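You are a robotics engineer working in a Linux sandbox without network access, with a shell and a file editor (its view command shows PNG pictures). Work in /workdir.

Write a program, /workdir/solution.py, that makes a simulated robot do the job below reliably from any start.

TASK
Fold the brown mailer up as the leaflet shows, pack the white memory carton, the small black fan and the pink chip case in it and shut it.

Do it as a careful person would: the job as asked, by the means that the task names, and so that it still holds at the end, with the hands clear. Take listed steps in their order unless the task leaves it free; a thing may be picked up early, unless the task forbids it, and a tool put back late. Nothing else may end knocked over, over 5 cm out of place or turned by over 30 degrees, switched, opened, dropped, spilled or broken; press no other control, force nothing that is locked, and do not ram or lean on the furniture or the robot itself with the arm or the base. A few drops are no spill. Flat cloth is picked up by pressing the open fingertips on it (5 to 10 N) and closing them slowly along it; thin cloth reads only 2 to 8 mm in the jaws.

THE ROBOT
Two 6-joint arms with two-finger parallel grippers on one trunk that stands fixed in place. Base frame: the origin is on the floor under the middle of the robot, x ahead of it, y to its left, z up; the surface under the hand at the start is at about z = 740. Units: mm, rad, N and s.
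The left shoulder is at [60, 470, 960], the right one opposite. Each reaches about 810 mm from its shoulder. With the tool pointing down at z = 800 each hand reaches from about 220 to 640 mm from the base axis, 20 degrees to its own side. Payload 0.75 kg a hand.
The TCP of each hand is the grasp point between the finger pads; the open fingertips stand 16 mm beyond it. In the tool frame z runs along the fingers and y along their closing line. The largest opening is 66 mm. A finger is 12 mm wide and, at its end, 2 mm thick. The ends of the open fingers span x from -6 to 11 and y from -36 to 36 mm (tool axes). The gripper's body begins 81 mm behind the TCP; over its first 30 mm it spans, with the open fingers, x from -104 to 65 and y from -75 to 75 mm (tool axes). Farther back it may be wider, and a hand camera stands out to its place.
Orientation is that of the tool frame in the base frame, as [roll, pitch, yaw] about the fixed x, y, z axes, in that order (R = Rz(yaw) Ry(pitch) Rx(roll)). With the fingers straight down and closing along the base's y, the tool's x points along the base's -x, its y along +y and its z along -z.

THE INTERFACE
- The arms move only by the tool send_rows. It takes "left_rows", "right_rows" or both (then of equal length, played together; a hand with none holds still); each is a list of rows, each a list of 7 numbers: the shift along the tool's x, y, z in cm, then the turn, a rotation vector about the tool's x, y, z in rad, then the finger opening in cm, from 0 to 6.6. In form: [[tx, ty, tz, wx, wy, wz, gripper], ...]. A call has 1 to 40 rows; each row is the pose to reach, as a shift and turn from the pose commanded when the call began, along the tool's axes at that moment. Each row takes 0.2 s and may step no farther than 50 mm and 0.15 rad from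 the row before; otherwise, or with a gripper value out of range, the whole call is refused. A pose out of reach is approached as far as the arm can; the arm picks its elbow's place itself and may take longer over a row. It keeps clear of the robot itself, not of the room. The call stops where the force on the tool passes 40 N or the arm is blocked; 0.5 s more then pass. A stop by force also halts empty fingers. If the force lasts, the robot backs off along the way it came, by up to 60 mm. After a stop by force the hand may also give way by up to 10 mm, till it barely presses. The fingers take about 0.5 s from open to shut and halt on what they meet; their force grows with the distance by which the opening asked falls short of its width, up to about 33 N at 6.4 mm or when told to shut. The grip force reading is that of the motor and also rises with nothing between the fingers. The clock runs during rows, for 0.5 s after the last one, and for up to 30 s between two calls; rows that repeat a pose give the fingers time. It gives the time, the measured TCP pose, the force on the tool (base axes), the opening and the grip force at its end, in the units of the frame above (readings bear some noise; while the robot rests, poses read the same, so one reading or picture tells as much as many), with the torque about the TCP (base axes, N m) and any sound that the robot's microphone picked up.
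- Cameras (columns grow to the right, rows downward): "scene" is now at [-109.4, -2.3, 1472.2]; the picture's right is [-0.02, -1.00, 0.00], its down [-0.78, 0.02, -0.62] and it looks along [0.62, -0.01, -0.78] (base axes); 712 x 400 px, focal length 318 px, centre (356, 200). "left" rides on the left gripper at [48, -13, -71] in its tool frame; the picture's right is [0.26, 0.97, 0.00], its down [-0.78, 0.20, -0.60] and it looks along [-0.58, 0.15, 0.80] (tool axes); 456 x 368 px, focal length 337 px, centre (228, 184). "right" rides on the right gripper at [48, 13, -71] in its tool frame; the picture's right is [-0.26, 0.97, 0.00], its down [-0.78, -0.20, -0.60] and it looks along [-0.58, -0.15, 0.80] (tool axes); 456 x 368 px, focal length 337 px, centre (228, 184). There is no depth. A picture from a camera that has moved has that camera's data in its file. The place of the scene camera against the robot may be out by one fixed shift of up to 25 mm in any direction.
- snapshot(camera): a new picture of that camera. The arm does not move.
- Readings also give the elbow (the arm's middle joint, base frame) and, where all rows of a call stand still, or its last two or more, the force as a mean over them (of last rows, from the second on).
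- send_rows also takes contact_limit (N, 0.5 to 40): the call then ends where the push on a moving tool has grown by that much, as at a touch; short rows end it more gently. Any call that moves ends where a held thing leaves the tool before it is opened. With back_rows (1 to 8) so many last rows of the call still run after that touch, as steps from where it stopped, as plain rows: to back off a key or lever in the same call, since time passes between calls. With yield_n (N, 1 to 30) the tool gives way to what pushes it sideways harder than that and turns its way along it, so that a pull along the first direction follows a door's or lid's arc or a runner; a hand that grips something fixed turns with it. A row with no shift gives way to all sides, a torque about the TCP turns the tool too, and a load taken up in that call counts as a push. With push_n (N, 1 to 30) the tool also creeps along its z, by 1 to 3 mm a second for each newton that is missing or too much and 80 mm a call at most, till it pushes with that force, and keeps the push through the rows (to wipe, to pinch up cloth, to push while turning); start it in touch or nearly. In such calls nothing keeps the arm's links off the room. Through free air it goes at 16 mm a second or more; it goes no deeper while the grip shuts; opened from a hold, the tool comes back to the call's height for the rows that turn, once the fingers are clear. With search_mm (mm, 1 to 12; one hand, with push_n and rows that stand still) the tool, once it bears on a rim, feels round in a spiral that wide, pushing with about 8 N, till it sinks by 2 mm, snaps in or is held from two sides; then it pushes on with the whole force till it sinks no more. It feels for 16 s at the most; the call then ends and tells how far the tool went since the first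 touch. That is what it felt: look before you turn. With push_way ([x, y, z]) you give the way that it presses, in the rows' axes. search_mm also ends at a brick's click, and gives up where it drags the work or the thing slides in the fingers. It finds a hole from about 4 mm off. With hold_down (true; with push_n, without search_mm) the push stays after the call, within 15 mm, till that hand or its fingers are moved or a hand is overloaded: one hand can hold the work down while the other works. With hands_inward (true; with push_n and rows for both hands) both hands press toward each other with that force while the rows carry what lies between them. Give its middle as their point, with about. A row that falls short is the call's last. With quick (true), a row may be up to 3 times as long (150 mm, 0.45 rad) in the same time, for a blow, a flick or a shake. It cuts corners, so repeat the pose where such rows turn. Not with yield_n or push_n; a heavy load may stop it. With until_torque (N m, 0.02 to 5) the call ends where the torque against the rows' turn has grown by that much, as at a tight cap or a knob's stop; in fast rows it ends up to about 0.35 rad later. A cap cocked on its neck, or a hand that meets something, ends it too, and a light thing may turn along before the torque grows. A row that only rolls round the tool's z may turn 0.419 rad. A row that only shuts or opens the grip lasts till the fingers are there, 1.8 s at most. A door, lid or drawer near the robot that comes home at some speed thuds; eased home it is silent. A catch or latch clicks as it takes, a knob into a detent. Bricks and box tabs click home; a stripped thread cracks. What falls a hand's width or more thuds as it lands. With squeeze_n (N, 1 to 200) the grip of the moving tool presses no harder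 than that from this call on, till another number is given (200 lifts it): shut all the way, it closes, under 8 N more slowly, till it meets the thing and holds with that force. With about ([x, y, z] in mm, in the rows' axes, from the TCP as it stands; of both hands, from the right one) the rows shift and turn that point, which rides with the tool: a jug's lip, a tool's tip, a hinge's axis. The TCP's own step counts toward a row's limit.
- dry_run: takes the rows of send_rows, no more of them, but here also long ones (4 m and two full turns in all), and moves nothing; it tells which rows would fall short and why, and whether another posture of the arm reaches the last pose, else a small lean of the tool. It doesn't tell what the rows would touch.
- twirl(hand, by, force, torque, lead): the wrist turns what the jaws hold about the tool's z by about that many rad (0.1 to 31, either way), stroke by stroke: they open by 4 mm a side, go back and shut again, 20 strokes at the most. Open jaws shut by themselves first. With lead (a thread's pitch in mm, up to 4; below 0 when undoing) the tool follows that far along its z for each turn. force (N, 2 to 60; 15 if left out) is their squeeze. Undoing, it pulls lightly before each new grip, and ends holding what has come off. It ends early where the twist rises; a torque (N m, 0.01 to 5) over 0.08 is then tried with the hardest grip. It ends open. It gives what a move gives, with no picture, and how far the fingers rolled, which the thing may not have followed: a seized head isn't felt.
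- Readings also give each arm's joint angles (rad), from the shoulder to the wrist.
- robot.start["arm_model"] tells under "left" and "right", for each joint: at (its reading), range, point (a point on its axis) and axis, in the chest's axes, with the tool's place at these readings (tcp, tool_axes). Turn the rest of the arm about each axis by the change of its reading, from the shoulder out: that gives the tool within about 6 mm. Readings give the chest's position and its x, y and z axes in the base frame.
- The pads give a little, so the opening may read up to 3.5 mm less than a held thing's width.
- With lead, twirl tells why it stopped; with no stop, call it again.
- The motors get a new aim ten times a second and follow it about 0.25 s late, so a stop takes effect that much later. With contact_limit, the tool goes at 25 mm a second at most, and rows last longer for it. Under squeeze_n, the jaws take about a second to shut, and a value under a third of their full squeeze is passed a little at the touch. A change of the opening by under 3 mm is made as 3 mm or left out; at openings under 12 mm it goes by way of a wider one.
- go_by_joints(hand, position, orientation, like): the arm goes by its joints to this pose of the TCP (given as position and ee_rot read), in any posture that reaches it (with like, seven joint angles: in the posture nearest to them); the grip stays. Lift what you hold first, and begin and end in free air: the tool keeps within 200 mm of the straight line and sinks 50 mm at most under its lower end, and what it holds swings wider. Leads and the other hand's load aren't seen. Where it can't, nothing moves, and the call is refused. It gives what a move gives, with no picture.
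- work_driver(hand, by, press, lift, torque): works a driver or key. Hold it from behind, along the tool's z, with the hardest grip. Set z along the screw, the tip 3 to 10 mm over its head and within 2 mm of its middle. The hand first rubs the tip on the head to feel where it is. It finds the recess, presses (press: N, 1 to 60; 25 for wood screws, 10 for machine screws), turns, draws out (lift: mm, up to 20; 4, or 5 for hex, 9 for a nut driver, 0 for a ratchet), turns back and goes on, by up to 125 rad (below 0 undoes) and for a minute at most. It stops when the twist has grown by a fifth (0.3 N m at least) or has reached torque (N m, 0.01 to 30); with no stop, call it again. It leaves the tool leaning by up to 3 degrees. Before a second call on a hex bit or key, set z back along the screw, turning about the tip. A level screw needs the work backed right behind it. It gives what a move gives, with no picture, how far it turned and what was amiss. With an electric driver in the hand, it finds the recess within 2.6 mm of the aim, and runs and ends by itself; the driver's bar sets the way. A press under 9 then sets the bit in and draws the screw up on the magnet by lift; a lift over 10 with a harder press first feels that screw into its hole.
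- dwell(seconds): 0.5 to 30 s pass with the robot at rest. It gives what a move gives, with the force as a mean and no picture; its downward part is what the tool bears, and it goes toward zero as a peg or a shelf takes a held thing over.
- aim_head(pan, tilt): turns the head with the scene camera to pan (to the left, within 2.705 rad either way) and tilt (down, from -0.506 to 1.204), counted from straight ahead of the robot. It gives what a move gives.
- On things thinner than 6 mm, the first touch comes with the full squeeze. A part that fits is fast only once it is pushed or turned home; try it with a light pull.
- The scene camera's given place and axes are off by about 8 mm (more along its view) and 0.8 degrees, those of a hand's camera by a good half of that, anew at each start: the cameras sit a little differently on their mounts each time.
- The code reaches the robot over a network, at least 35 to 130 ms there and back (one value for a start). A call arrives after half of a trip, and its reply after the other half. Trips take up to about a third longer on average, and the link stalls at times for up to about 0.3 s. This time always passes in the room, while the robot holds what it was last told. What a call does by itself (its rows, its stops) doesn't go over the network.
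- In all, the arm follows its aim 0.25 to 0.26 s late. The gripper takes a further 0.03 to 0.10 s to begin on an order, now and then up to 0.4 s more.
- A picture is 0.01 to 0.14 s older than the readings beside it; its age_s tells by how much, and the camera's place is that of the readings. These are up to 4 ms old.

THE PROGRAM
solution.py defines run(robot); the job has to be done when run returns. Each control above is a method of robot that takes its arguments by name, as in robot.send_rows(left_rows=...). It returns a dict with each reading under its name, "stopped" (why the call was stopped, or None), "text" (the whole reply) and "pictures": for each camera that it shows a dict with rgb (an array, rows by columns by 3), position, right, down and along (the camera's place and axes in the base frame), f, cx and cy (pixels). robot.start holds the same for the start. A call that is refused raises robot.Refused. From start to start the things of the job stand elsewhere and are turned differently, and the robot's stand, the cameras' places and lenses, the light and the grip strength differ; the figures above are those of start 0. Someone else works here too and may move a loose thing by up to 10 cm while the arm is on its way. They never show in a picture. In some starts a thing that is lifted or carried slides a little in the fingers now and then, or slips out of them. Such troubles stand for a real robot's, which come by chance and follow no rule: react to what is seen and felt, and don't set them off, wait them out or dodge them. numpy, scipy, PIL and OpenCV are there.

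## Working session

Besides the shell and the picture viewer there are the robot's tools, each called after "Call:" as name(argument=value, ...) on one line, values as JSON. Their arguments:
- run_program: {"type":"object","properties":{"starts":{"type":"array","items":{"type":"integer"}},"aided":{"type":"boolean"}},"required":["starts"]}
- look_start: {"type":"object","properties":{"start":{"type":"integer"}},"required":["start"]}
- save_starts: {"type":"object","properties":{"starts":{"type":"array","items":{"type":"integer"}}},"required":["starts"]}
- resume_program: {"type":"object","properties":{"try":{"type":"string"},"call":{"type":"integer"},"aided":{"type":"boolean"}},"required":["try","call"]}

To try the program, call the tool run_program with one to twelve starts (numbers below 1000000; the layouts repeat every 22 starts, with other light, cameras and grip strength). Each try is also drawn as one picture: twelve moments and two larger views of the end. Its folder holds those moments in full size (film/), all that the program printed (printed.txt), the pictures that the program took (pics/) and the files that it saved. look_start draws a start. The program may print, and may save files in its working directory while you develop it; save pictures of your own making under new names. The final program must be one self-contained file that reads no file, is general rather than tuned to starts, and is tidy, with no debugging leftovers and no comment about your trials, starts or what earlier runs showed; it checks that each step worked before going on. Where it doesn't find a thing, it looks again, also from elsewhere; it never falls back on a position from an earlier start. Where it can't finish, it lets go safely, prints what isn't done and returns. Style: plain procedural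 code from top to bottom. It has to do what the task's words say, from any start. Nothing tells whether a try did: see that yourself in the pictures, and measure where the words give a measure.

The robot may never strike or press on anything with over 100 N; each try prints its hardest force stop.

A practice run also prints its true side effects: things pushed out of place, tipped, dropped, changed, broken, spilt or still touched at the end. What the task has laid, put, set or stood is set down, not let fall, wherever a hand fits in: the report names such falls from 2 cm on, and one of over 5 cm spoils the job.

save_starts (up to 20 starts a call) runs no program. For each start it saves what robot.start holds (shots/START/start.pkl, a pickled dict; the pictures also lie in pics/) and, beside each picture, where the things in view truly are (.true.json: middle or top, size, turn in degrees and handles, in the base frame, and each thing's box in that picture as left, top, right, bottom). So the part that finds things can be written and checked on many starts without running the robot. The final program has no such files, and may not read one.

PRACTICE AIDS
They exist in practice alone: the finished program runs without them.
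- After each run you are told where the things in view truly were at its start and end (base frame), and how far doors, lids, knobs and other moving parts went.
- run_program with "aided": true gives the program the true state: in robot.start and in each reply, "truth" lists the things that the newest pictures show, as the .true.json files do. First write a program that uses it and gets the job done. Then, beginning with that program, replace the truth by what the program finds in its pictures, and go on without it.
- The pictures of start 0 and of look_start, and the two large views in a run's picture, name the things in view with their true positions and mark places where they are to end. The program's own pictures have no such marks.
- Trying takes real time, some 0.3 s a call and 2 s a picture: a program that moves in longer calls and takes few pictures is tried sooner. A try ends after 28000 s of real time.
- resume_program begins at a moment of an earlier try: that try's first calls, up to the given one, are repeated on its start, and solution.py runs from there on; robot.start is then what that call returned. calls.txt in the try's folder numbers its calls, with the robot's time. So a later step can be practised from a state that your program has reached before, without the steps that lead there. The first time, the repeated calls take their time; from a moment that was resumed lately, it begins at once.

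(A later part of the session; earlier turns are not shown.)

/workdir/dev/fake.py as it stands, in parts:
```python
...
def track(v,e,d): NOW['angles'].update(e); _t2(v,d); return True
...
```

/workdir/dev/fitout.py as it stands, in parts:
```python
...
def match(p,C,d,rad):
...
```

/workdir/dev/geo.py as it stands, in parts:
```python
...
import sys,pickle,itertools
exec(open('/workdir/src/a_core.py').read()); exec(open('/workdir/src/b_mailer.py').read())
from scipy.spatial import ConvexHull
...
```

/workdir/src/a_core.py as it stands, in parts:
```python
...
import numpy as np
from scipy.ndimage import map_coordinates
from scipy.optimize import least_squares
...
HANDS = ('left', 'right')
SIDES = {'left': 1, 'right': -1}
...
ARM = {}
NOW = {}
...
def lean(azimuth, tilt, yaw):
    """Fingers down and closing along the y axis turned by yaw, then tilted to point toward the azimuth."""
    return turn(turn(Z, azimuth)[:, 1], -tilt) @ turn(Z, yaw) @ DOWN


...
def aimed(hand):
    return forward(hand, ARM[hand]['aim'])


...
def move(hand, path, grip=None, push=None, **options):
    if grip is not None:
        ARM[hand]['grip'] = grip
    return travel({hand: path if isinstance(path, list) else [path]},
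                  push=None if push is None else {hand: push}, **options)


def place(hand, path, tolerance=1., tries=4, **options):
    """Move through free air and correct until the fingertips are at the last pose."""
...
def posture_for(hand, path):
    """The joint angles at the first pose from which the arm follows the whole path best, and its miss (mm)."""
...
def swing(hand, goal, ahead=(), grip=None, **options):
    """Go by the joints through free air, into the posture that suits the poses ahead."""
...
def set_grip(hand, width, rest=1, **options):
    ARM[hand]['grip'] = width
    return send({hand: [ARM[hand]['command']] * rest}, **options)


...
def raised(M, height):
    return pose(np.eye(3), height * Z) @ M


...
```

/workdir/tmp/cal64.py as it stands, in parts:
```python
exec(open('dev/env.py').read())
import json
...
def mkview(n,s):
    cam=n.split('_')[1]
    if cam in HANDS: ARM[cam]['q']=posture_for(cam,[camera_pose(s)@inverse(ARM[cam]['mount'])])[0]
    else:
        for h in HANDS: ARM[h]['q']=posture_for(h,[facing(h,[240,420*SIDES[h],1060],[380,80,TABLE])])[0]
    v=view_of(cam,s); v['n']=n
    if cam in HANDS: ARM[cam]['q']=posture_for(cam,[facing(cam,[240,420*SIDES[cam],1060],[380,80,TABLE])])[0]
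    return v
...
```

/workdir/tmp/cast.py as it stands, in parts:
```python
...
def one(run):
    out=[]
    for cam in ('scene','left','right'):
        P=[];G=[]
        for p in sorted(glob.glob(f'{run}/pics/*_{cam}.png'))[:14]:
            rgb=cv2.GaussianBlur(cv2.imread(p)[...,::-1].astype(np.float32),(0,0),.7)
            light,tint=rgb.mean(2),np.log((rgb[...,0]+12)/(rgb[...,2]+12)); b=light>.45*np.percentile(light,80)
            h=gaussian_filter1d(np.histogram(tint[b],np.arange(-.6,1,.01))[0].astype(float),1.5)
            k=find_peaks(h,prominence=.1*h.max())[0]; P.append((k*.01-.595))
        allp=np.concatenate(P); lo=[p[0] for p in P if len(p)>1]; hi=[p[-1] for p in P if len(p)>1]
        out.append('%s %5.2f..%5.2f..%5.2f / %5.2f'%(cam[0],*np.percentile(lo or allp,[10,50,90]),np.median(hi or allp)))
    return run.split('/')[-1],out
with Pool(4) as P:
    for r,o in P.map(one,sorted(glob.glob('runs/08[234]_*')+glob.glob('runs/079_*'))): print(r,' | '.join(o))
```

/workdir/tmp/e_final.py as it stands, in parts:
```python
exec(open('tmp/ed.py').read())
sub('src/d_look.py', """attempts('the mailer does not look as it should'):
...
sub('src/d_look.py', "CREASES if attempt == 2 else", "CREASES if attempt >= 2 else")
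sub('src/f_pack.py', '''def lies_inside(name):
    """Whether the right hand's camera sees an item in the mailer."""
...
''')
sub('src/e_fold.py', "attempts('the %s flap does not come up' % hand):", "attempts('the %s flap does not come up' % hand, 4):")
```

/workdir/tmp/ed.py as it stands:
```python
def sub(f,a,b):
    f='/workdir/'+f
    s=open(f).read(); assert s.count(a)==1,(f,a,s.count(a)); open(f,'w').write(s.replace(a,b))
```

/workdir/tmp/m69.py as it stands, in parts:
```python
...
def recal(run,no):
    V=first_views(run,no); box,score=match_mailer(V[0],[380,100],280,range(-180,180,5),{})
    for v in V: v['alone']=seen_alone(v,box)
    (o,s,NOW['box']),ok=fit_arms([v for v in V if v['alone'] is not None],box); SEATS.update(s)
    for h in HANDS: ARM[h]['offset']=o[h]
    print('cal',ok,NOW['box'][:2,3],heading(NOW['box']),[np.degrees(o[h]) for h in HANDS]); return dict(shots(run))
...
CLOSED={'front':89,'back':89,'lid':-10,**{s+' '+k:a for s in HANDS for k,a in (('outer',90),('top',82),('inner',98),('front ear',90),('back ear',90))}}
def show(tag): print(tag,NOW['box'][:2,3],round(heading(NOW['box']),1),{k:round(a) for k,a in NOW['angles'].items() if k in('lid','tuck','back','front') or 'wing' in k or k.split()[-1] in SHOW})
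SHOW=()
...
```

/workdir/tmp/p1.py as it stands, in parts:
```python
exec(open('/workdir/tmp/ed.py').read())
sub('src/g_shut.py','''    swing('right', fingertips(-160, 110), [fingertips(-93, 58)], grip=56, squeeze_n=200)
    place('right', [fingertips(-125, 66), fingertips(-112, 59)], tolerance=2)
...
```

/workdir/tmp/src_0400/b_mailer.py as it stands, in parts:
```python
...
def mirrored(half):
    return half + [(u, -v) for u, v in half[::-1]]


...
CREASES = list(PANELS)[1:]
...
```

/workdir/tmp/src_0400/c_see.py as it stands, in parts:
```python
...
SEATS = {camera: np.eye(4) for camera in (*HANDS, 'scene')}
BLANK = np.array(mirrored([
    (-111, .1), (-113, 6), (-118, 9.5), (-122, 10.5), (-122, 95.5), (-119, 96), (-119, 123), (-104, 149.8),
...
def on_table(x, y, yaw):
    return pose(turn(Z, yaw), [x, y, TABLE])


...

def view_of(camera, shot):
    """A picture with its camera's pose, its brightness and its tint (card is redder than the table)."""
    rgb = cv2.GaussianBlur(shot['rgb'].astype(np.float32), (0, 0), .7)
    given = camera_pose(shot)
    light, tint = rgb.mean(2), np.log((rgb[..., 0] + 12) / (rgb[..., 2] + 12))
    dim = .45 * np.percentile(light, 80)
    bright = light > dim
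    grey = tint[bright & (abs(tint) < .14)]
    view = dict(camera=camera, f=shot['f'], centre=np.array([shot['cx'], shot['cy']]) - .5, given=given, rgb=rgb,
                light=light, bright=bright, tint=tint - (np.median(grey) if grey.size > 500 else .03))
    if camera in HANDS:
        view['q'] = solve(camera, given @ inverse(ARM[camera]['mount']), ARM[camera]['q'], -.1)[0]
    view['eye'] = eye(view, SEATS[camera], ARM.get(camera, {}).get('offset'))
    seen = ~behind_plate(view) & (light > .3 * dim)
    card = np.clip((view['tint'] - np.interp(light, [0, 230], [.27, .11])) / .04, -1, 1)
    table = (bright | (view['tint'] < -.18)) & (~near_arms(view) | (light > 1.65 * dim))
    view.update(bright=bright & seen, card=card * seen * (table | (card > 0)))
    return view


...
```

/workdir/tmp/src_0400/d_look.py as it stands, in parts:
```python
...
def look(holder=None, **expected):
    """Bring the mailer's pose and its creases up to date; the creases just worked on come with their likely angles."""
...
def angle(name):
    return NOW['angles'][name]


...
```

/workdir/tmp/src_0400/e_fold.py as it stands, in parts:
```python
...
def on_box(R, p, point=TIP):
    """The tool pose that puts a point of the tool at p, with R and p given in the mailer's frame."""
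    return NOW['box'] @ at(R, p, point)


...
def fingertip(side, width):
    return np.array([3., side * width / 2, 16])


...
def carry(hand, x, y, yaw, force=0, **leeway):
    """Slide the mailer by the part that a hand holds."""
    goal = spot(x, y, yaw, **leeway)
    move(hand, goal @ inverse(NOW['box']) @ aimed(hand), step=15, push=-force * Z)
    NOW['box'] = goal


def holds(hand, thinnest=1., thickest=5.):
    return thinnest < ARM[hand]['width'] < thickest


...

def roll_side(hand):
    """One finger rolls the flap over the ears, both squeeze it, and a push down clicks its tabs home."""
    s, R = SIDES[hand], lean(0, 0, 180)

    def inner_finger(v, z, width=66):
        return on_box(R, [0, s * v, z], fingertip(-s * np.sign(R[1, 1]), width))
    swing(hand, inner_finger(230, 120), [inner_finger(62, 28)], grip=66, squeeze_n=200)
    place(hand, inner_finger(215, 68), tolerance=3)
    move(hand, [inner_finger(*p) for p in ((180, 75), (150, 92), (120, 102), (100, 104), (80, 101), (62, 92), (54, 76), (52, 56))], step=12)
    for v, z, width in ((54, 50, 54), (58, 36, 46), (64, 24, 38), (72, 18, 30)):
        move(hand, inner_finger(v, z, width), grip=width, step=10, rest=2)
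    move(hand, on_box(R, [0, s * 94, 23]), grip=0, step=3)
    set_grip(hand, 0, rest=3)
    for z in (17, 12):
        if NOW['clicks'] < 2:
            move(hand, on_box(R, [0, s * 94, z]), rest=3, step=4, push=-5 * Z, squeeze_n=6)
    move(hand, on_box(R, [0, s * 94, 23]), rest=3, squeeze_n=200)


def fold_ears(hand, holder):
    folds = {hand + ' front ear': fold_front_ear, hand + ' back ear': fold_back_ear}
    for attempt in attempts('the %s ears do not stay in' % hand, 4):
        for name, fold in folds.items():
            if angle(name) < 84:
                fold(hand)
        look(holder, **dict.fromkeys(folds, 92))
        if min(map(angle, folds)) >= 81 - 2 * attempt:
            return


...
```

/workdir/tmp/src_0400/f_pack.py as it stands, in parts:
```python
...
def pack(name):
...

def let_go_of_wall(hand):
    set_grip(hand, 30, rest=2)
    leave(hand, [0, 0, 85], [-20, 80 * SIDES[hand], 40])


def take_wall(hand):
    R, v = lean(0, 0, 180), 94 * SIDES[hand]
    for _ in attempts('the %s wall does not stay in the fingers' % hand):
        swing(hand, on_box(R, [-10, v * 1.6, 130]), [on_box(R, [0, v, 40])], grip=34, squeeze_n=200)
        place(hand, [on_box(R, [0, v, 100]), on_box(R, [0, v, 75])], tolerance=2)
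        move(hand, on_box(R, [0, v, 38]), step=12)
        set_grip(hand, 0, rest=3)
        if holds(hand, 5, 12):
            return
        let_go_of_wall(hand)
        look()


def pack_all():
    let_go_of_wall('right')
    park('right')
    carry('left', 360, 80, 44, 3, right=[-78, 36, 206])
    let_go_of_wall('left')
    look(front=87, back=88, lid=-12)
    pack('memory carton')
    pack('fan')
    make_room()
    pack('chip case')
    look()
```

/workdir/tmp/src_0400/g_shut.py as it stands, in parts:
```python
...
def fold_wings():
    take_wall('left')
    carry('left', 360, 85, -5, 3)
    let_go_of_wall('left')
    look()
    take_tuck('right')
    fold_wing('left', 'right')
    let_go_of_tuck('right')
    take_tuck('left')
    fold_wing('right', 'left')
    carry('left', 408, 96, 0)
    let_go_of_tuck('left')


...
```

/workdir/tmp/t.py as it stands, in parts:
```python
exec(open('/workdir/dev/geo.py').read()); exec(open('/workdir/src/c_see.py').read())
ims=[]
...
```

```bash
cd /workdir; python3 - <<'E'
import glob,re
for f in sorted(glob.glob('runs/079_*/out.txt')+glob.glob('runs/08[23]_*/out.txt')):
    cur=None; rows=[]; heard=None
    for l in open(f):
        w=l.split()
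        if len(w)<2: continue
        if w[1]=='HEARD': heard=l.count('click'); continue
        if w[1]=='STOP' and 'roll_side' in l and cur is not None: cur.append('STOP'); continue
        if w[1].startswith('roll_side'):
            k=int(re.match(r'roll_side:(\d+)',w[1])[1])
            if k==6: cur=[f[5:8]+'_'+f[14:16],w[2]]; rows.append(cur)
            if k>=10:
                u,v,z=w[3].split(','); F=w[5][1:].split(',')
                n=sum(1 for c in cur[2:] if c!='STOP')
                if n>=2: cur.append('%s%s,%s %s F%s'%('*'*(heard or 0),v.lstrip('-'),z,w[4][1:],F[2]))
                else: cur.append('*'*(heard or 0))
        heard=None
    for r in rows: print(r[0],r[1],' | '.join(c for c in r[2:] if c))
E
```

```text
079_23 r 79,27 37.8/0 F4 | 84,22 29.9/0 F-2 | 92,24 8.3/33 F-3 | 93,24 8.3/33 F-4 | **93,17 9.4/6 F7 | 95,19 8.3/33 F-6
079_23 l 82,25 37.8/0 F5 | 86,19 30.2/1 F5 | 96,20 7.9/33 F-7 | 96,20 7.9/33 F-7 | **97,17 9.0/7 F10 | 97,18 8.3/33 F-9
079_28 r 81,27 36.0/1 F5 | 85,20 30.4/1 F-3 | 94,23 8.0/33 F-3 | 94,23 8.0/33 F-4 | **94,19 9.1/8 F11 | 96,20 8.4/33 F-6
079_28 l 83,25 39.2/0 F4 | 86,20 28.3/1 F5 | 96,21 8.0/33 F-6 | 96,21 8.0/33 F-6 | **96,18 9.1/7 F11 | 96,19 8.4/33 F-8
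079_29 r 81,27 39.3/1 F5 | 85,20 28.6/1 F-3 | 94,24 8.3/33 F-3 | 95,24 8.3/34 F-5 | **95,22 9.0/7 F13 | 96,23 8.3/33 F-6
079_29 l STOP | 82,25 37.9/1 F5 | 82,25 37.9/1 F5 | 87,21 28.3/1 F5 | 96,24 8.5/17 F-4 | 96,24 8.5/17 F-3 | 97,23 8.5/17 F17 | **96,22 8.5/18 F26 | 96,22 8.5/18 F-6
079_31 r 79,29 37.9/0 F6 | 84,22 29.8/0 F-1 | 93,26 8.2/33 F-4 | 93,26 8.2/33 F-4 | **93,19 9.4/5 F10 | 95,20 8.2/33 F-7
079_31 l 83,25 37.7/1 F6 | 87,19 28.3/2 F5 | 97,22 8.4/26 F-6 | 97,22 8.4/26 F-6 | **97,18 9.1/7 F11 | 97,21 8.4/33 F-8
079_34 r 80,28 37.8/1 F5 | 85,19 30.1/1 F-2 | 93,22 8.3/33 F-4 | 93,22 8.3/33 F-4 | **93,19 9.0/8 F10 | 95,21 8.3/33 F-5
079_34 l 83,25 39.2/1 F4 | 87,19 28.4/1 F5 | 97,23 8.3/24 F-4 | 97,23 8.3/25 F-4 | 97,22 8.3/25 F19 | 96,22 8.3/25 F28 | 97,22 8.3/26 F-5
079_34 l **83,24 37.6/0 F3 | 87,19 29.5/0 F2 | 96,20 8.3/33 F-7 | 96,20 8.3/34 F-7 | 96,20 8.3/33 F-8
079_35 r 80,28 38.4/0 F5 | 85,19 31.3/1 F-3 | 93,21 8.3/33 F-2 | 94,22 8.3/32 F-2 | **94,20 9.0/7 F12 | 95,21 8.3/33 F-6
079_35 l STOP | 82,26 36.3/1 F5 | 82,26 36.3/1 F5 | 85,20 30.6/0 F5 | 96,22 8.1/33 F-4 | 96,23 8.1/33 F-5 | **96,19 9.2/6 F11 | 97,21 8.3/33 F-8
079_36 r 82,26 37.6/0 F5 | 83,22 29.8/1 F-2 | 92,25 8.2/32 F-3 | 92,25 8.2/32 F-3 | **92,21 9.3/7 F12 | 94,21 8.2/32 F-5
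079_36 l STOP | 82,26 38.1/2 F4 | 82,26 38.1/2 F4 | 87,20 28.2/1 F5 | 97,22 8.2/32 F-5 | 97,22 8.2/32 F-6 | **97,19 9.2/6 F10 | 98,21 8.2/32 F-8
079_38 r 81,28 37.8/1 F4 | 85,20 30.0/0 F-2 | 93,23 8.1/30 F-4 | 93,23 8.1/30 F-4 | **94,18 9.2/6 F8 | 96,19 8.4/30 F-6
079_38 l STOP | 84,26 36.7/1 F6 | 84,26 36.7/1 F6 | 88,19 30.5/0 F4 | 97,22 8.1/30 F-6 | 97,22 8.1/30 F-5 | **97,18 9.2/6 F9 | 98,21 8.4/30 F-8
079_39 r 80,26 37.7/0 F4 | 85,19 30.0/0 F-2 | 92,22 8.2/33 F-4 | 93,22 8.2/33 F-4 | **93,19 9.1/8 F10 | 94,21 8.2/34 F-7
079_39 l 85,25 37.7/1 F4 | 86,20 30.0/1 F5 | 96,21 8.2/33 F-6 | 96,21 8.2/33 F-7 | **96,18 9.1/7 F10 | 96,20 8.2/33 F-8
079_40 r 80,28 39.0/0 F4 | 85,20 30.4/1 F-2 | 93,22 8.3/32 F-4 | 93,22 8.3/32 F-3 | **93,20 9.1/7 F11 | 95,21 8.3/32 F-6
079_40 l STOP | 82,25 38.0/1 F5 | 82,25 38.0/1 F5 | 87,20 28.3/1 F5 | 97,24 8.3/24 F-4 | 97,24 8.3/24 F-4 | 97,23 8.3/25 F20 | 96,23 8.3/24 F27 | 97,23 8.3/24 F-6
079_40 l 83,24 38.0/0 F4 | 88,18 29.9/0 F2 | **95,20 8.3/33 F-7 | 95,20 8.3/32 F-6 | 95,21 8.3/32 F-6
079_41 r 80,28 38.6/1 F5 | 84,20 29.7/1 F-4 | 93,22 8.1/33 F-3 | 93,22 8.1/33 F-4 | **93,18 9.2/7 F10 | 95,20 8.1/33 F-5
079_41 l 81,26 38.1/1 F5 | 86,19 31.1/0 F5 | 95,20 8.1/33 F-7 | 95,20 8.1/33 F-7 | 96,17 8.9/7 F10 | **96,11 9.2/5 F7 | 97,17 8.4/33 F-9
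082_22 r 79,28 37.8/0 F4 | 84,21 30.1/1 F-3 | 92,25 8.4/24 F-2 | 92,25 8.4/24 F-3 | **92,20 9.2/6 F10 | 94,21 8.4/24 F-6
082_22 l 83,26 37.0/1 F6 | 87,19 30.8/0 F5 | 97,22 8.4/24 F-6 | 97,23 8.4/24 F-5 | **97,17 9.0/6 F10 | 98,18 8.4/23 F-8
082_24 r 79,28 37.7/0 F4 | 83,21 29.9/1 F-4 | 92,24 8.2/33 F-4 | 92,24 8.2/33 F-4 | **92,20 9.2/7 F11 | 94,20 8.2/33 F-6
082_24 l 82,26 38.1/0 F5 | 86,19 30.3/1 F5 | 96,21 8.2/33 F-6 | 96,21 8.2/33 F-6 | **96,17 8.8/8 F12 | 97,20 8.2/34 F-8
082_25 r 81,28 37.6/0 F5 | 84,22 29.9/1 F-1 | 94,26 8.1/31 F-1 | 94,26 8.1/31 F-2 | **94,20 9.2/7 F11 | 95,21 8.4/31 F-6
082_25 l 83,27 36.3/0 F6 | 87,20 30.4/0 F4 | 96,22 8.1/31 F-6 | 97,22 8.1/31 F-6 | **97,19 9.0/6 F11 | 97,20 8.4/31 F-7
082_26 r 80,28 38.0/0 F5 | 85,21 30.2/0 F-3 | 93,25 8.4/27 F-4 | 93,25 8.4/26 F-4 | **93,22 9.0/8 F12 | 94,22 8.4/27 F-6
082_26 l STOP | 82,25 38.3/0 F5 | 82,25 38.3/0 F5 | 87,21 28.7/2 F6 | 97,25 8.4/24 F-4 | 97,25 8.4/25 F-4 | **97,18 9.3/5 F9 | 97,20 8.4/27 F-8
082_27 r 79,28 38.4/1 F5 | 83,21 28.6/0 F-3 | 91,27 13.0/21 F-1 | 92,26 8.4/22 F-3 | **93,21 9.1/7 F11 | 94,23 8.4/22 F-4
082_27 l 82,26 36.7/1 F6 | 88,19 30.7/0 F4 | 94,24 14.6/22 F-3 | 97,24 8.4/22 F-4 | **97,18 9.1/7 F13 | 97,20 8.4/22 F-8
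082_30 r 80,28 37.7/0 F4 | 85,20 29.9/1 F-4 | 92,22 8.1/33 F-4 | 93,22 8.1/33 F-3 | **93,19 9.3/8 F11 | 94,19 8.1/32 F-6
082_30 l 83,25 38.0/1 F5 | 87,19 28.4/1 F5 | 97,21 8.1/33 F-5 | 97,22 8.1/33 F-6 | **97,16 9.0/7 F11 | 98,20 8.1/33 F-8
082_32 r 80,24 38.6/1 F5 | 84,17 28.7/0 F-3 | 93,24 8.4/24 F-3 | 93,24 8.4/24 F-4 | **93,18 9.0/6 F12 | 94,18 8.4/24 F-5
082_32 l STOP | 82,26 37.4/0 F4 | 82,26 37.4/0 F4 | STOP | 87,21 29.0/1 F3 | 87,21 29.0/1 F3 | 92,25 16.8/24 F-3 | 96,25 8.4/24 F-4 | **97,19 9.0/7 F12 | 97,21 8.4/24 F-6
082_33 r 82,25 39.1/1 F4 | 85,19 31.1/0 F-2 | 94,20 8.3/33 F-4 | 94,21 8.3/33 F-4 | **94,17 9.0/7 F9 | 95,19 8.3/33 F-7
082_33 l STOP | 83,25 38.0/0 F3 | 83,25 38.0/0 F3 | 87,19 30.1/1 F5 | 97,21 8.1/33 F-5 | 97,22 8.1/33 F-5 | **97,17 9.2/6 F8 | 98,19 8.3/33 F-8
082_37 r 80,27 38.6/0 F5 | STOP | 86,20 28.6/1 F-3 | 86,20 28.6/1 F-3 | 94,25 8.4/26 F-2 | 94,25 8.4/26 F-3 | **94,21 9.0/7 F11 | 96,22 8.4/26 F-5
082_37 l 82,26 36.4/0 F6 | STOP | 86,20 29.1/0 F5 | 86,20 29.1/0 F5 | 97,24 8.4/26 F-5 | 97,24 8.4/26 F-4 | **97,17 9.2/5 F9 | 97,19 8.4/26 F-7
082_53 r 81,28 38.9/0 F5 | 85,20 30.0/1 F-2 | 92,23 8.1/33 F-4 | 92,23 8.1/33 F-4 | **92,19 9.2/8 F10 | 94,20 8.1/33 F-6
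082_53 l 85,25 38.1/1 F4 | 86,18 31.1/0 F4 | 96,20 8.1/33 F-7 | 96,20 8.1/33 F-7 | **97,16 8.9/7 F11 | 97,20 8.1/33 F-8
082_58 r 80,27 37.8/0 F5 | 85,21 30.0/1 F-2 | 92,24 8.4/30 F-3 | 92,24 8.4/30 F-3 | **92,21 9.2/6 F11 | 93,21 8.4/30 F-5
082_58 l 83,26 37.8/1 F6 | 87,20 28.3/1 F6 | 95,24 12.6/20 F-4 | 97,23 8.4/26 F-4 | **98,19 9.2/6 F11 | 98,21 8.4/29 F-7
082_60 r 81,28 39.3/1 F4 | 86,20 28.5/0 F-4 | 94,22 8.2/33 F-5 | 94,22 8.2/33 F-5 | **94,19 8.9/8 F11 | 96,21 8.4/33 F-5
082_60 l 82,26 37.8/1 F6 | 89,20 30.2/1 F4 | 96,21 8.2/32 F-7 | 96,21 8.2/33 F-6 | **96,18 8.9/7 F11 | 97,19 8.4/32 F-7
083_20 r 79,29 37.7/0 F4 | 84,21 29.9/1 F-4 | 92,24 8.2/33 F-4 | 93,25 8.2/33 F-4 | **93,20 9.2/6 F9 | 95,22 8.2/33 F-7
083_20 l 83,26 38.1/0 F5 | 87,20 30.3/1 F7 | 97,24 8.5/21 F-4 | 97,24 8.5/21 F-3 | 97,23 8.5/22 F21 | **97,22 8.5/22 F27 | 98,22 8.5/22 F-7
083_21 r 80,28 38.6/1 F5 | 86,20 29.1/1 F-3 | 93,22 8.1/31 F-4 | 94,23 8.1/31 F-4 | **94,20 9.0/7 F10 | 95,22 8.4/31 F-6
083_21 l 83,28 38.1/0 F6 | 87,21 28.6/2 F6 | 97,25 8.4/26 F-3 | 98,25 8.4/26 F-3 | **98,19 9.0/6 F10 | 98,21 8.4/31 F-8
083_44 r 81,25 38.5/0 F3 | 85,20 29.9/0 F-2 | 94,21 8.3/33 F-5 | 94,21 8.3/33 F-4 | 94,19 9.0/8 F10 | **94,15 9.4/6 F11 | 96,18 8.3/33 F-6
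083_44 l STOP | 83,26 38.2/0 F4 | 83,26 38.2/0 F4 | 88,18 30.6/0 F4 | 97,21 8.3/33 F-6 | 97,21 8.3/33 F-7 | **97,18 9.0/7 F13 | 97,20 8.3/33 F-8
083_45 r 81,28 38.0/1 F5 | 85,21 31.3/0 F-2 | 94,25 8.4/21 F-1 | 94,25 8.4/21 F-2 | **94,18 9.0/7 F8 | 96,20 8.4/21 F-6
083_45 l 82,26 38.0/1 F6 | 86,20 30.2/1 F5 | 96,24 8.4/21 F-4 | 97,24 8.4/21 F-4 | **97,18 9.0/6 F9 | 97,20 8.4/21 F-8
083_50 r 80,28 37.8/0 F6 | 84,19 30.0/0 F-2 | 92,23 8.1/33 F-5 | 93,23 8.1/33 F-4 | **93,20 9.0/7 F10 | 94,21 8.4/33 F-6
083_50 l 82,26 38.1/1 F6 | 87,19 30.8/0 F5 | 95,20 8.1/33 F-6 | 95,20 8.1/34 F-6 | **96,17 9.0/7 F11 | 96,19 8.4/33 F-8
083_51 r 80,28 37.4/0 F5 | STOP | 84,22 29.0/1 F-2 | 84,22 29.0/1 F-2 | 93,27 8.5/20 F-4 | 93,27 8.4/19 F-3 | 93,26 8.5/19 F19 | 93,26 8.5/20 F22 | 93,26 8.5/20 F-5
083_51 r ** | 84,22 38.2/0 F2 | 87,18 30.2/0 F-4 | 97,18 8.4/28 F-3 | 97,18 8.4/28 F-3 | 97,18 8.4/28 F-3
083_51 l 83,26 38.2/2 F6 | 88,20 28.9/2 F7 | 98,23 8.3/24 F-2 | 98,23 8.3/25 F-4 | **98,17 9.2/5 F10 | 98,21 8.3/28 F-7
083_56 r 80,29 37.6/1 F5 | 85,20 30.0/0 F-3 | 92,23 8.2/24 F-4 | 92,23 8.2/24 F-4 | **92,20 9.2/7 F10 | 93,21 8.6/24 F-5
083_56 l 83,26 38.0/0 F5 | 88,19 31.4/1 F4 | 96,23 8.2/24 F-5 | 97,23 8.2/24 F-4 | **97,18 9.2/6 F9 | 97,21 8.2/24 F-7
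083_57 r 81,24 39.4/0 F4 | 84,19 28.8/0 F-1 | 93,23 8.2/22 F-4 | 94,23 8.2/22 F-3 | **94,18 9.1/6 F9 | 95,19 8.4/22 F-6
083_57 l 82,27 37.8/1 F5 | 86,21 30.0/0 F5 | 97,24 8.7/22 F-2 | 97,24 8.4/22 F-4 | **97,17 9.2/6 F8 | 97,19 8.4/23 F-7
083_59 r 81,27 37.8/0 F5 | 85,21 29.0/1 F-2 | 93,25 8.3/25 F-3 | 94,25 8.3/25 F-2 | **95,15 9.4/4 F7 | 97,17 8.3/25 F-6
083_59 l STOP | 83,25 36.3/1 F4 | 83,25 36.3/1 F4 | 87,19 31.0/0 F4 | 96,24 8.3/25 F-4 | 96,24 8.3/25 F-4 | **96,17 9.4/5 F8 | 97,20 8.3/25 F-7
083_61 r 80,28 37.7/0 F5 | 84,21 29.9/0 F-3 | 93,25 8.3/28 F-4 | 93,25 8.3/28 F-3 | **94,18 9.4/6 F9 | 95,20 8.3/28 F-7
083_61 l 82,26 37.8/0 F6 | 86,20 30.0/1 F5 | 97,24 8.3/28 F-5 | 97,24 8.3/28 F-4 | **97,17 9.2/5 F8 | 97,20 8.3/28 F-8
083_62 r 80,28 38.8/1 F6 | 86,17 30.0/1 F-4 | 93,21 8.4/22 F-5 | 93,21 8.4/22 F-6 | **93,19 9.1/7 F10 | 95,20 8.4/22 F-6
083_62 l STOP | 83,24 38.0/0 F4 | 83,24 38.0/0 F4 | 87,20 28.9/0 F3 | 96,25 8.7/21 F-5 | 96,25 8.4/22 F-4 | **96,17 9.1/6 F9 | 97,20 8.4/22 F-8
083_63 r 81,27 38.4/0 F5 | 83,22 30.0/1 F-2 | 93,25 8.0/33 F-1 | 93,25 8.0/33 F-4 | **93,20 9.2/8 F12 | 95,22 8.4/33 F-6
083_63 l 84,26 38.4/0 F4 | 88,19 28.4/1 F5 | 97,20 8.0/33 F-7 | 97,20 8.0/33 F-5 | **98,18 8.8/7 F11 | 98,19 8.0/33 F-7
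```

```bash
cd /workdir; python3 - <<'E'
import glob,re
for run in ['079_start29','079_start34','079_start40','083_start20','083_start51','079_start41','083_start44','083_start21','082_start26','083_start57']:
    T={int(l.split()[0]):float(l.split()[1]) for l in open(f'runs/{run}/calls.txt')}
    out=[]
    for l in open(f'runs/{run}/out.txt'):
        w=l.split()
        if len(w)>4 and re.match(r'roll_side:1[1-6]',w[1]): out.append('%s%s %s %.1fs'%('\n   ' if w[1].endswith('11') else '',w[2],w[4],T[int(w[0])]-T[int(w[0])-1]))
    print(run,' | '.join(out))
E
cat >> tmp/m69.py <<'E'
if '66' in sys.argv:
    S=recal('084_start66',66); NOW['angles'].update({**CLOSED,'left outer':46,'left top':0,'left inner':0}); NOW['box']=on_table(365,105,-5); SHOW=('outer','top','inner','ear')
    def vs(S,*names):
        V=[mkview(n,S[n]) for n in names[:1]]
        ARM['right']['q']=posture_for('right',[on_box(lean(0,0,180),[0,-94,23])])[0]; ARM['left']['q']=V[0]['q']
        return V+[view_of('scene',S[names[1]])]
    print(track(vs(S,'295_left','296_scene'),{'left outer':46},CREASES)); show('raised')
    locked={'left outer':90,'left top':82,'left inner':98,'left front ear':90,'left back ear':90}
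    for n in (313,332,349):
        print(track(vs(S,'%d_left'%n,'%d_scene'%(n+1)),locked,list(locked))); show(n)
E
python3 tmp/m69.py 66
```

```text
079_start29 
   r g8.3/33 1.5s | r g8.3/34 1.3s | r g9.0/7 2.6s | r g8.3/33 1.6s | 
   l g8.5/17 2.6s | l g8.5/17 1.2s | l g8.5/17 2.3s | l g8.5/18 1.6s | l g8.5/18 1.5s
079_start34 
   r g8.3/33 1.5s | r g8.3/33 1.3s | r g9.0/8 2.6s | r g8.3/33 1.6s | 
   l g8.3/24 2.0s | l g8.3/25 1.3s | l g8.3/25 2.2s | l g8.3/25 1.6s | l g8.3/26 1.5s | 
   l g8.3/33 2.1s | l g8.3/34 1.2s | l g8.3/33 1.4s
079_start40 
   r g8.3/32 1.3s | r g8.3/32 1.2s | r g9.1/7 2.6s | r g8.3/32 1.6s | 
   l g8.3/24 2.1s | l g8.3/24 1.2s | l g8.3/25 2.2s | l g8.3/24 1.6s | l g8.3/24 1.3s | 
   l g8.3/33 2.0s | l g8.3/32 1.1s | l g8.3/32 1.4s
083_start20 
   r g8.2/33 1.4s | r g8.2/33 1.1s | r g9.2/6 2.6s | r g8.2/33 1.6s | 
   l g8.5/21 2.1s | l g8.5/21 1.2s | l g8.5/22 2.1s | l g8.5/22 1.6s | l g8.5/22 1.4s
083_start51 
   r g8.5/20 1.4s | r g8.4/19 1.2s | r g8.5/19 2.6s | r g8.5/20 1.6s | r g8.5/20 1.6s | 
   r g8.4/28 1.4s | r g8.4/28 1.2s | r g8.4/28 1.4s | 
   l g8.3/24 2.1s | l g8.3/25 1.2s | l g9.2/5 2.2s | l g8.3/28 1.4s
079_start41 
   r g8.1/33 1.5s | r g8.1/33 1.2s | r g9.2/7 2.6s | r g8.1/33 1.6s | 
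   l g8.1/33 2.1s | l g8.1/33 1.1s | l g8.9/7 2.3s | l g9.2/5 1.6s | l g8.4/33 1.4s
083_start44 
   r g8.3/33 1.4s | r g8.3/33 1.3s | r g9.0/8 2.6s | r g9.4/6 1.6s | r g8.3/33 1.7s | 
   l g8.3/33 2.0s | l g8.3/33 1.2s | l g9.0/7 2.3s | l g8.3/33 1.4s
083_start21 
   r g8.1/31 1.4s | r g8.1/31 1.2s | r g9.0/7 2.5s | r g8.4/31 1.6s | 
   l g8.4/26 2.4s | l g8.4/26 1.2s | l g9.0/6 2.1s | l g8.4/31 1.4s
082_start26 
   r g8.4/27 1.4s | r g8.4/26 1.3s | r g9.0/8 2.6s | r g8.4/27 1.6s | 
   l g8.4/24 2.5s | l g8.4/25 1.3s | l g9.3/5 2.2s | l g8.4/27 1.4s
083_start57 
   r g8.2/22 1.4s | r g8.2/22 1.2s | r g9.1/6 2.6s | r g8.4/22 1.6s | 
   l g8.7/22 2.0s | l g8.4/22 1.2s | l g9.2/6 2.2s | l g8.4/23 1.4s
cal True [342.1 212. ] -22.274510378355664 [array([-0.4,  0.1, -0.3,  1.8, -0.6,  0.7]), array([-1.2, -0.2,  0.8,  1.6,  0.1, -1.6])]
True
raised [369.6  98.5] -4.9 {'front': 88, 'back': 88, 'lid': -11, 'tuck': -5, 'left front ear': 96, 'left back ear': 93, 'left wing': -2, 'left outer': 49, 'left top': 1, 'left inner': 1, 'right front ear': 90, 'right back ear': 90, 'right wing': 1, 'right outer': 91, 'right top': 82, 'right inner': 98}
True
313 [369.5 101.3] -5.1 {'front': 88, 'back': 89, 'lid': -11, 'tuck': -5, 'left front ear': 105, 'left back ear': 69, 'left wing': -2, 'left outer': 50, 'left top': 62, 'left inner': 56, 'right front ear': 90, 'right back ear': 90, 'right wing': 1, 'right outer': 90, 'right top': 82, 'right inner': 98}
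True
332 [371.9  96.6] -4.6 {'front': 88, 'back': 88, 'lid': -11, 'tuck': -5, 'left front ear': 105, 'left back ear': 27, 'left wing': -2, 'left outer': 16, 'left top': 98, 'left inner': 73, 'right front ear': 90, 'right back ear': 90, 'right wing': 1, 'right outer': 90, 'right top': 82, 'right inner': 98}
True
349 [372.8  95.6] -4.7 {'front': 88, 'back': 87, 'lid': -12, 'tuck': -5, 'left front ear': 94, 'left back ear': 91, 'left wing': -1, 'left outer': 19, 'left top': 6, 'left inner': 79, 'right front ear': 90, 'right back ear': 90, 'right wing': 2, 'right outer': 90, 'right top': 82, 'right inner': 98}
```

```bash
cd /workdir; cat > tmp/e_fix.py <<'E'
exec(open('tmp/ed.py').read())
sub('src/a_core.py','from scipy.ndimage import map_coordinates','from scipy.ndimage import gaussian_filter1d, map_coordinates')
sub('src/c_see.py',"BLANK = np.array(mirrored([","TINTS = {camera: np.zeros(120) for camera in SEATS}\nBLANK = np.array(mirrored([")
sub('src/c_see.py','''def view_of(camera, shot):''','''def colour_cast(camera, tints):
    """The grey table's tint in a camera's pictures so far: it is common, and so is the card's, which is .41 redder."""
    TINTS[camera] += np.histogram(tints, 120, (-.35, .85))[0]
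    counts = gaussian_filter1d(TINTS[camera], 3)
    return (counts[:-41] * counts[41:]).argmax() / 100 - .345


def view_of(camera, shot):''')
sub('src/c_see.py','''    grey = tint[bright & (abs(tint) < .14)]
''','''    cast = colour_cast(camera, tint[bright])
    grey = tint[bright & (abs(tint - cast) < .14)]
''')
sub('src/c_see.py','if grey.size > 500 else .03))','if grey.size > 500 else cast))')
s=open('src/e_fold.py').read(); a=s.index('def roll_side'); b=s.index('def fold_ears')
sub('src/e_fold.py',s[a:b],'''def across_wall(hand, v, z, width=66, outer=False, tilt=0):
    """The pose, open across a side wall, that puts the inner or the outer fingertip at this place."""
    s = SIDES[hand]
    R = lean(-90 * s, tilt, 180)
    return on_box(R, [0, s * v, z], fingertip((s if outer else -s) * np.sign(R[1, 1]), width))


def roll_side(hand):
    """The inner finger rolls the flap over the ears; the outer one rights a flap that has sprung back curled."""
    if angle(hand + ' top') + angle(hand + ' inner') < 60:
        path = [across_wall(hand, v, z) for v, z in (
            (230, 120), (215, 68), (180, 75), (150, 92), (120, 102), (100, 104), (80, 101), (62, 92), (54, 76), (52, 56))]
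    else:
        path = [across_wall(hand, v, z, outer=True, tilt=tilt) for v, z, tilt in (
            (200, 100, 35), (170, 34, 35), (130, 36, 35), (115, 42, 35), (103, 45, 35), (103, 49, 15), (105, 52, 0))]
    swing(hand, path[0], [across_wall(hand, 62, 28)], grip=66, squeeze_n=200)
    place(hand, path[1], tolerance=3)
    move(hand, path[2:], step=12)
    for v, z, width in ((54, 50, 54), (58, 36, 46), (64, 24, 38)):
        move(hand, across_wall(hand, v, z, width), grip=width, step=10, rest=2)


def squeeze_wall(hand):
    """Both fingers squeeze the rolled flap; pushed down in a light hold, its tabs click home."""
    move(hand, across_wall(hand, 72, 18, 30), grip=30, step=10, rest=2)
    move(hand, across_wall(hand, 94, 23, 0), grip=0, step=3)
    set_grip(hand, 0, rest=3)
    for z in (17, 12):
        if NOW['clicks'] < 2:
            move(hand, across_wall(hand, 94, z, 0), rest=3, step=4, push=-5 * Z, squeeze_n=6)
    move(hand, across_wall(hand, 94, 23, 0), rest=3, squeeze_n=200)


''')
sub('src/e_fold.py','''        roll_side(hand)
        if NOW['clicks'] >= 2 and holds(hand, 5, 12):
            NOW['angles'].update(locked)
            return
''','''        roll_side(hand)
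        for _ in range(3):
            squeeze_wall(hand)
            if NOW['clicks'] >= 2 and holds(hand, 5, 12):
                NOW['angles'].update(locked)
                return
''')
sub('src/f_pack.py','def take_wall(hand):','def take_wall(hand, holder=None):')
sub('src/f_pack.py','''        let_go_of_wall(hand)
        look()

''','''        let_go_of_wall(hand)
        look(holder)


def push_off_wall(hand):
    """Slide the fingers down the wall that they hold and open them: that pushes an item out of the wing's way."""
    set_grip(hand, 15, rest=2)
    place(hand, raised(aimed(hand), -28), tolerance=2, tries=2, step=8)
    for width in (30, 44, 0):
        set_grip(hand, width, rest=3)


def gather_items():
    take_wall('left')
    carry('left', 360, 85, -5, 3)
    look('left')
    take_wall('right', 'left')
    for hand in HANDS:
        push_off_wall(hand)
    for hand in HANDS:
        let_go_of_wall(hand)
    look()

''')
sub('src/f_pack.py','''    pack('chip case')
    look()
''','''    pack('chip case')
    look()
    gather_items()
''')
sub('src/g_shut.py','''    take_wall('left')
    carry('left', 360, 85, -5, 3)
    let_go_of_wall('left')
    look()
''','')
E
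python3 tmp/e_fix.py
cat > tmp/cast2.py <<'E'
exec(open('dev/env.py').read())
from multiprocessing import Pool
def one(run):
    out=[]
    for cam in ('scene','left','right'):
        TINTS[cam][:]=0; C=[];D=[]
        for p in sorted(glob.glob(f'{run}/pics/*_{cam}.png'))[1:]:
            rgb=cv2.GaussianBlur(cv2.imread(p)[...,::-1].astype(np.float32),(0,0),.7)
            light,tint=rgb.mean(2),np.log((rgb[...,0]+12)/(rgb[...,2]+12)); b=light>.45*np.percentile(light,80)
            c=colour_cast(cam,tint[b]); g=tint[b&(abs(tint)<.14)]; old=np.median(g) if g.size>500 else .03
            g=tint[b&(abs(tint-c)<.14)]; new=np.median(g) if g.size>500 else c
            C.append(c); D.append(new-old)
        out.append('%s %3.0f %3.0f..%3.0f d%3.0f..%3.0f'%(cam[0],100*C[0],100*min(C),100*max(C),100*min(D),100*max(D)))
    return run.split('/')[-1].replace('start',''),out
with Pool(4) as P:
    for r,o in P.map(one,sorted(glob.glob('runs/08[234]_*'))): print(r,' | '.join(o))
E
python3 tmp/cast2.py; tail -12 dev/h2.py
```

```text
082_22 s  -0  -0..  1 d -0..  0 | l  -0  -0.. -0 d -0.. -0 | r  -1  -1.. -1 d -0.. -0
082_24 s  -6  -6.. -6 d -1.. -0 | l   2   1..  2 d  0..  1 | r   4   4..  4 d  0..  4
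082_25 s  -2  -2.. -1 d -0.. -0 | l   1  -0..  1 d -0..  0 | r  -2  -2.. -1 d -0.. -0
082_26 s   3   3..  4 d  0..  1 | l   4   4..  4 d  0..  0 | r   9   9..  9 d  0..  0
082_27 s  -2  -2.. -2 d -0.. -0 | l   2   2..  2 d  0..  0 | r  -7  -7.. -7 d -1.. -0
082_30 s   8   8..  9 d  2..  5 | l  12  11.. 12 d  0..  1 | r  12  12.. 14 d  0..  4
082_32 s  -1  -1.. -1 d -0.. -0 | l  -2  -2.. -1 d -0.. -0 | r  -6  -6.. -5 d-10.. -0
082_33 s  -3  -3.. -2 d -0.. -0 | l  -2  -2.. -2 d -0.. -0 | r   6   6..  8 d  0..  0
082_37 s   3   3..  4 d  1..  1 | l   3   3..  4 d  0..  0 | r  14  14.. 14 d  0..  2
082_53 s   6   6..  6 d  1..  1 | l   6   6..  6 d  0..  0 | r  -4  -4.. -4 d -0.. -0
082_58 s  10  10.. 11 d  3..  5 | l   6   6..  6 d  0..  1 | r   3   3..  4 d  0..  7
082_60 s   1   1..  2 d  0..  0 | l  -0  -0..  1 d -0..  0 | r  -2  -2.. -1 d -0.. -0
083_20 s   1   1..  1 d  0..  0 | l  -5  -5.. -5 d -0.. -0 | r  -2  -2.. -2 d -0.. -0
083_21 s  -1  -2.. -1 d -0.. -0 | l  -3  -3.. -3 d -0.. -0 | r   6   6..  6 d  0..  1
083_44 s   6   6..  6 d  1..  2 | l   3   3..  3 d  0..  0 | r  -0  -0..  1 d -0..  0
083_45 s  -2  -2.. -2 d -0.. -0 | l  11  11.. 11 d  0..  1 | r   4   4..  5 d  0..  1
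083_50 s   4   4..  5 d  1..  1 | l   5   5..  6 d  0..  0 | r   6   6..  8 d  0..  0
083_51 s  -4  -5.. -4 d -2.. -1 | l -19 -19..-19 d-23.. -8 | r  -7  -7.. -7 d-10.. -0
083_56 s  11  11.. 12 d  3..  4 | l  10  10.. 10 d  0..  1 | r   4   4..  5 d  0..  0
083_57 s  -4  -4.. -3 d -1.. -0 | l  -3  -3.. -3 d -0.. -0 | r  -0  -0..  1 d -0..  0
083_59 s   1   1..  4 d  0..  0 | l  10  10.. 10 d  0..  0 | r  -0  -0..  1 d -0..  0
083_61 s   6   6..  8 d  1..  2 | l   6   6..  6 d  0..  0 | r   6   6..  6 d  0..  1
083_62 s  -5  -5.. -4 d -1.. -0 | l   2   2..  2 d  0..  0 | r   6   6..  6 d  0..  1
083_63 s   1   1..  2 d  0..  0 | l   5   5..  5 d  0..  0 | r   1   1..  2 d  0..  0
084_64 s  -3  -3.. -3 d -5.. -5 | l  22  21.. 22 d  9.. 30 | r  -2  -2.. -2 d -0.. -0
084_65 s  -0  -0..  2 d -0..  0 | l  -4  -4.. -4 d -1.. -0 | r   3   3..  4 d  0..  0
084_66 s   5   5..  6 d  0..  0 | l   2   2..  2 d  0..  0 | r   6   6..  6 d  0..  1
084_67 s   6   6..  8 d  1..  1 | l   3   3..  3 d  0..  0 | r   5   5..  5 d  0..  0
084_68 s  -2  -2.. -1 d -0.. -0 | l  -2  -2.. -2 d -0.. -0 | r   3   3..  3 d  0..  3
084_69 s   8   8..  9 d  1..  1 | l   1   1..  1 d  0..  0 | r   6   6..  8 d  0..  0
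084_70 s   1   1..  4 d  0..  1 | l  -7  -8.. -7 d -0.. -0 | r   1   1..  2 d  0..  0
084_71 s  12  12.. 12 d  5..  6 | l   9   9..  9 d  0..  0 | r   8   8..  9 d  0..  1
084_72 s  -2  -2.. -1 d -0.. -0 | l   1   1..  1 d  0..  0 | r  -2  -2.. -2 d -0.. -0
084_73 s   4   4..  6 d  1..  3 | l   1   1..  1 d  0..  0 | r   4   4..  5 d  0..  1
084_74 s  -3  -3.. -2 d -0.. -0 | l  -4  -4.. -4 d -0.. -0 | r   2   2..  2 d  0..  0
084_75 s  -5  -5.. -4 d -1.. -0 | l   5   5..  5 d  0..  0 | r   1   1..  2 d  0..  0
def run(robot,_f=globals().get('run')):
    DBG['out']=open('out.txt','w'); note(robot.start); robot=Spy(robot)
    try:
        if STATE:
            DBG['n']=STATE[0]; a,n,s,DBG['G']=pickle.loads(STATE[1]); ARM.update(a); NOW.update(n); SEATS.update(s); NOW['robot']=robot; NOW['reply']=robot.start
            if 'left_position' in robot.start: take_readings(robot.start)
            chart_obstacles(picture('scene')); resume()
        elif 'do_job' in globals(): connect(robot,robot.start); do_job()
        else: _f(robot)
    except GiveUp as e: say('GIVEUP',e,[f.name for f in traceback.extract_tb(sys.exc_info()[2])][1:]); print('GIVEUP',e)
    finally:
        say('END t',NOW['reply']['t'],' '.join('%s=%.0f'%(short(k),v) for k,v in DBG['A'].items())); keep(); pickle.dump(DBG['S'],open('states.pkl','wb'))
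```

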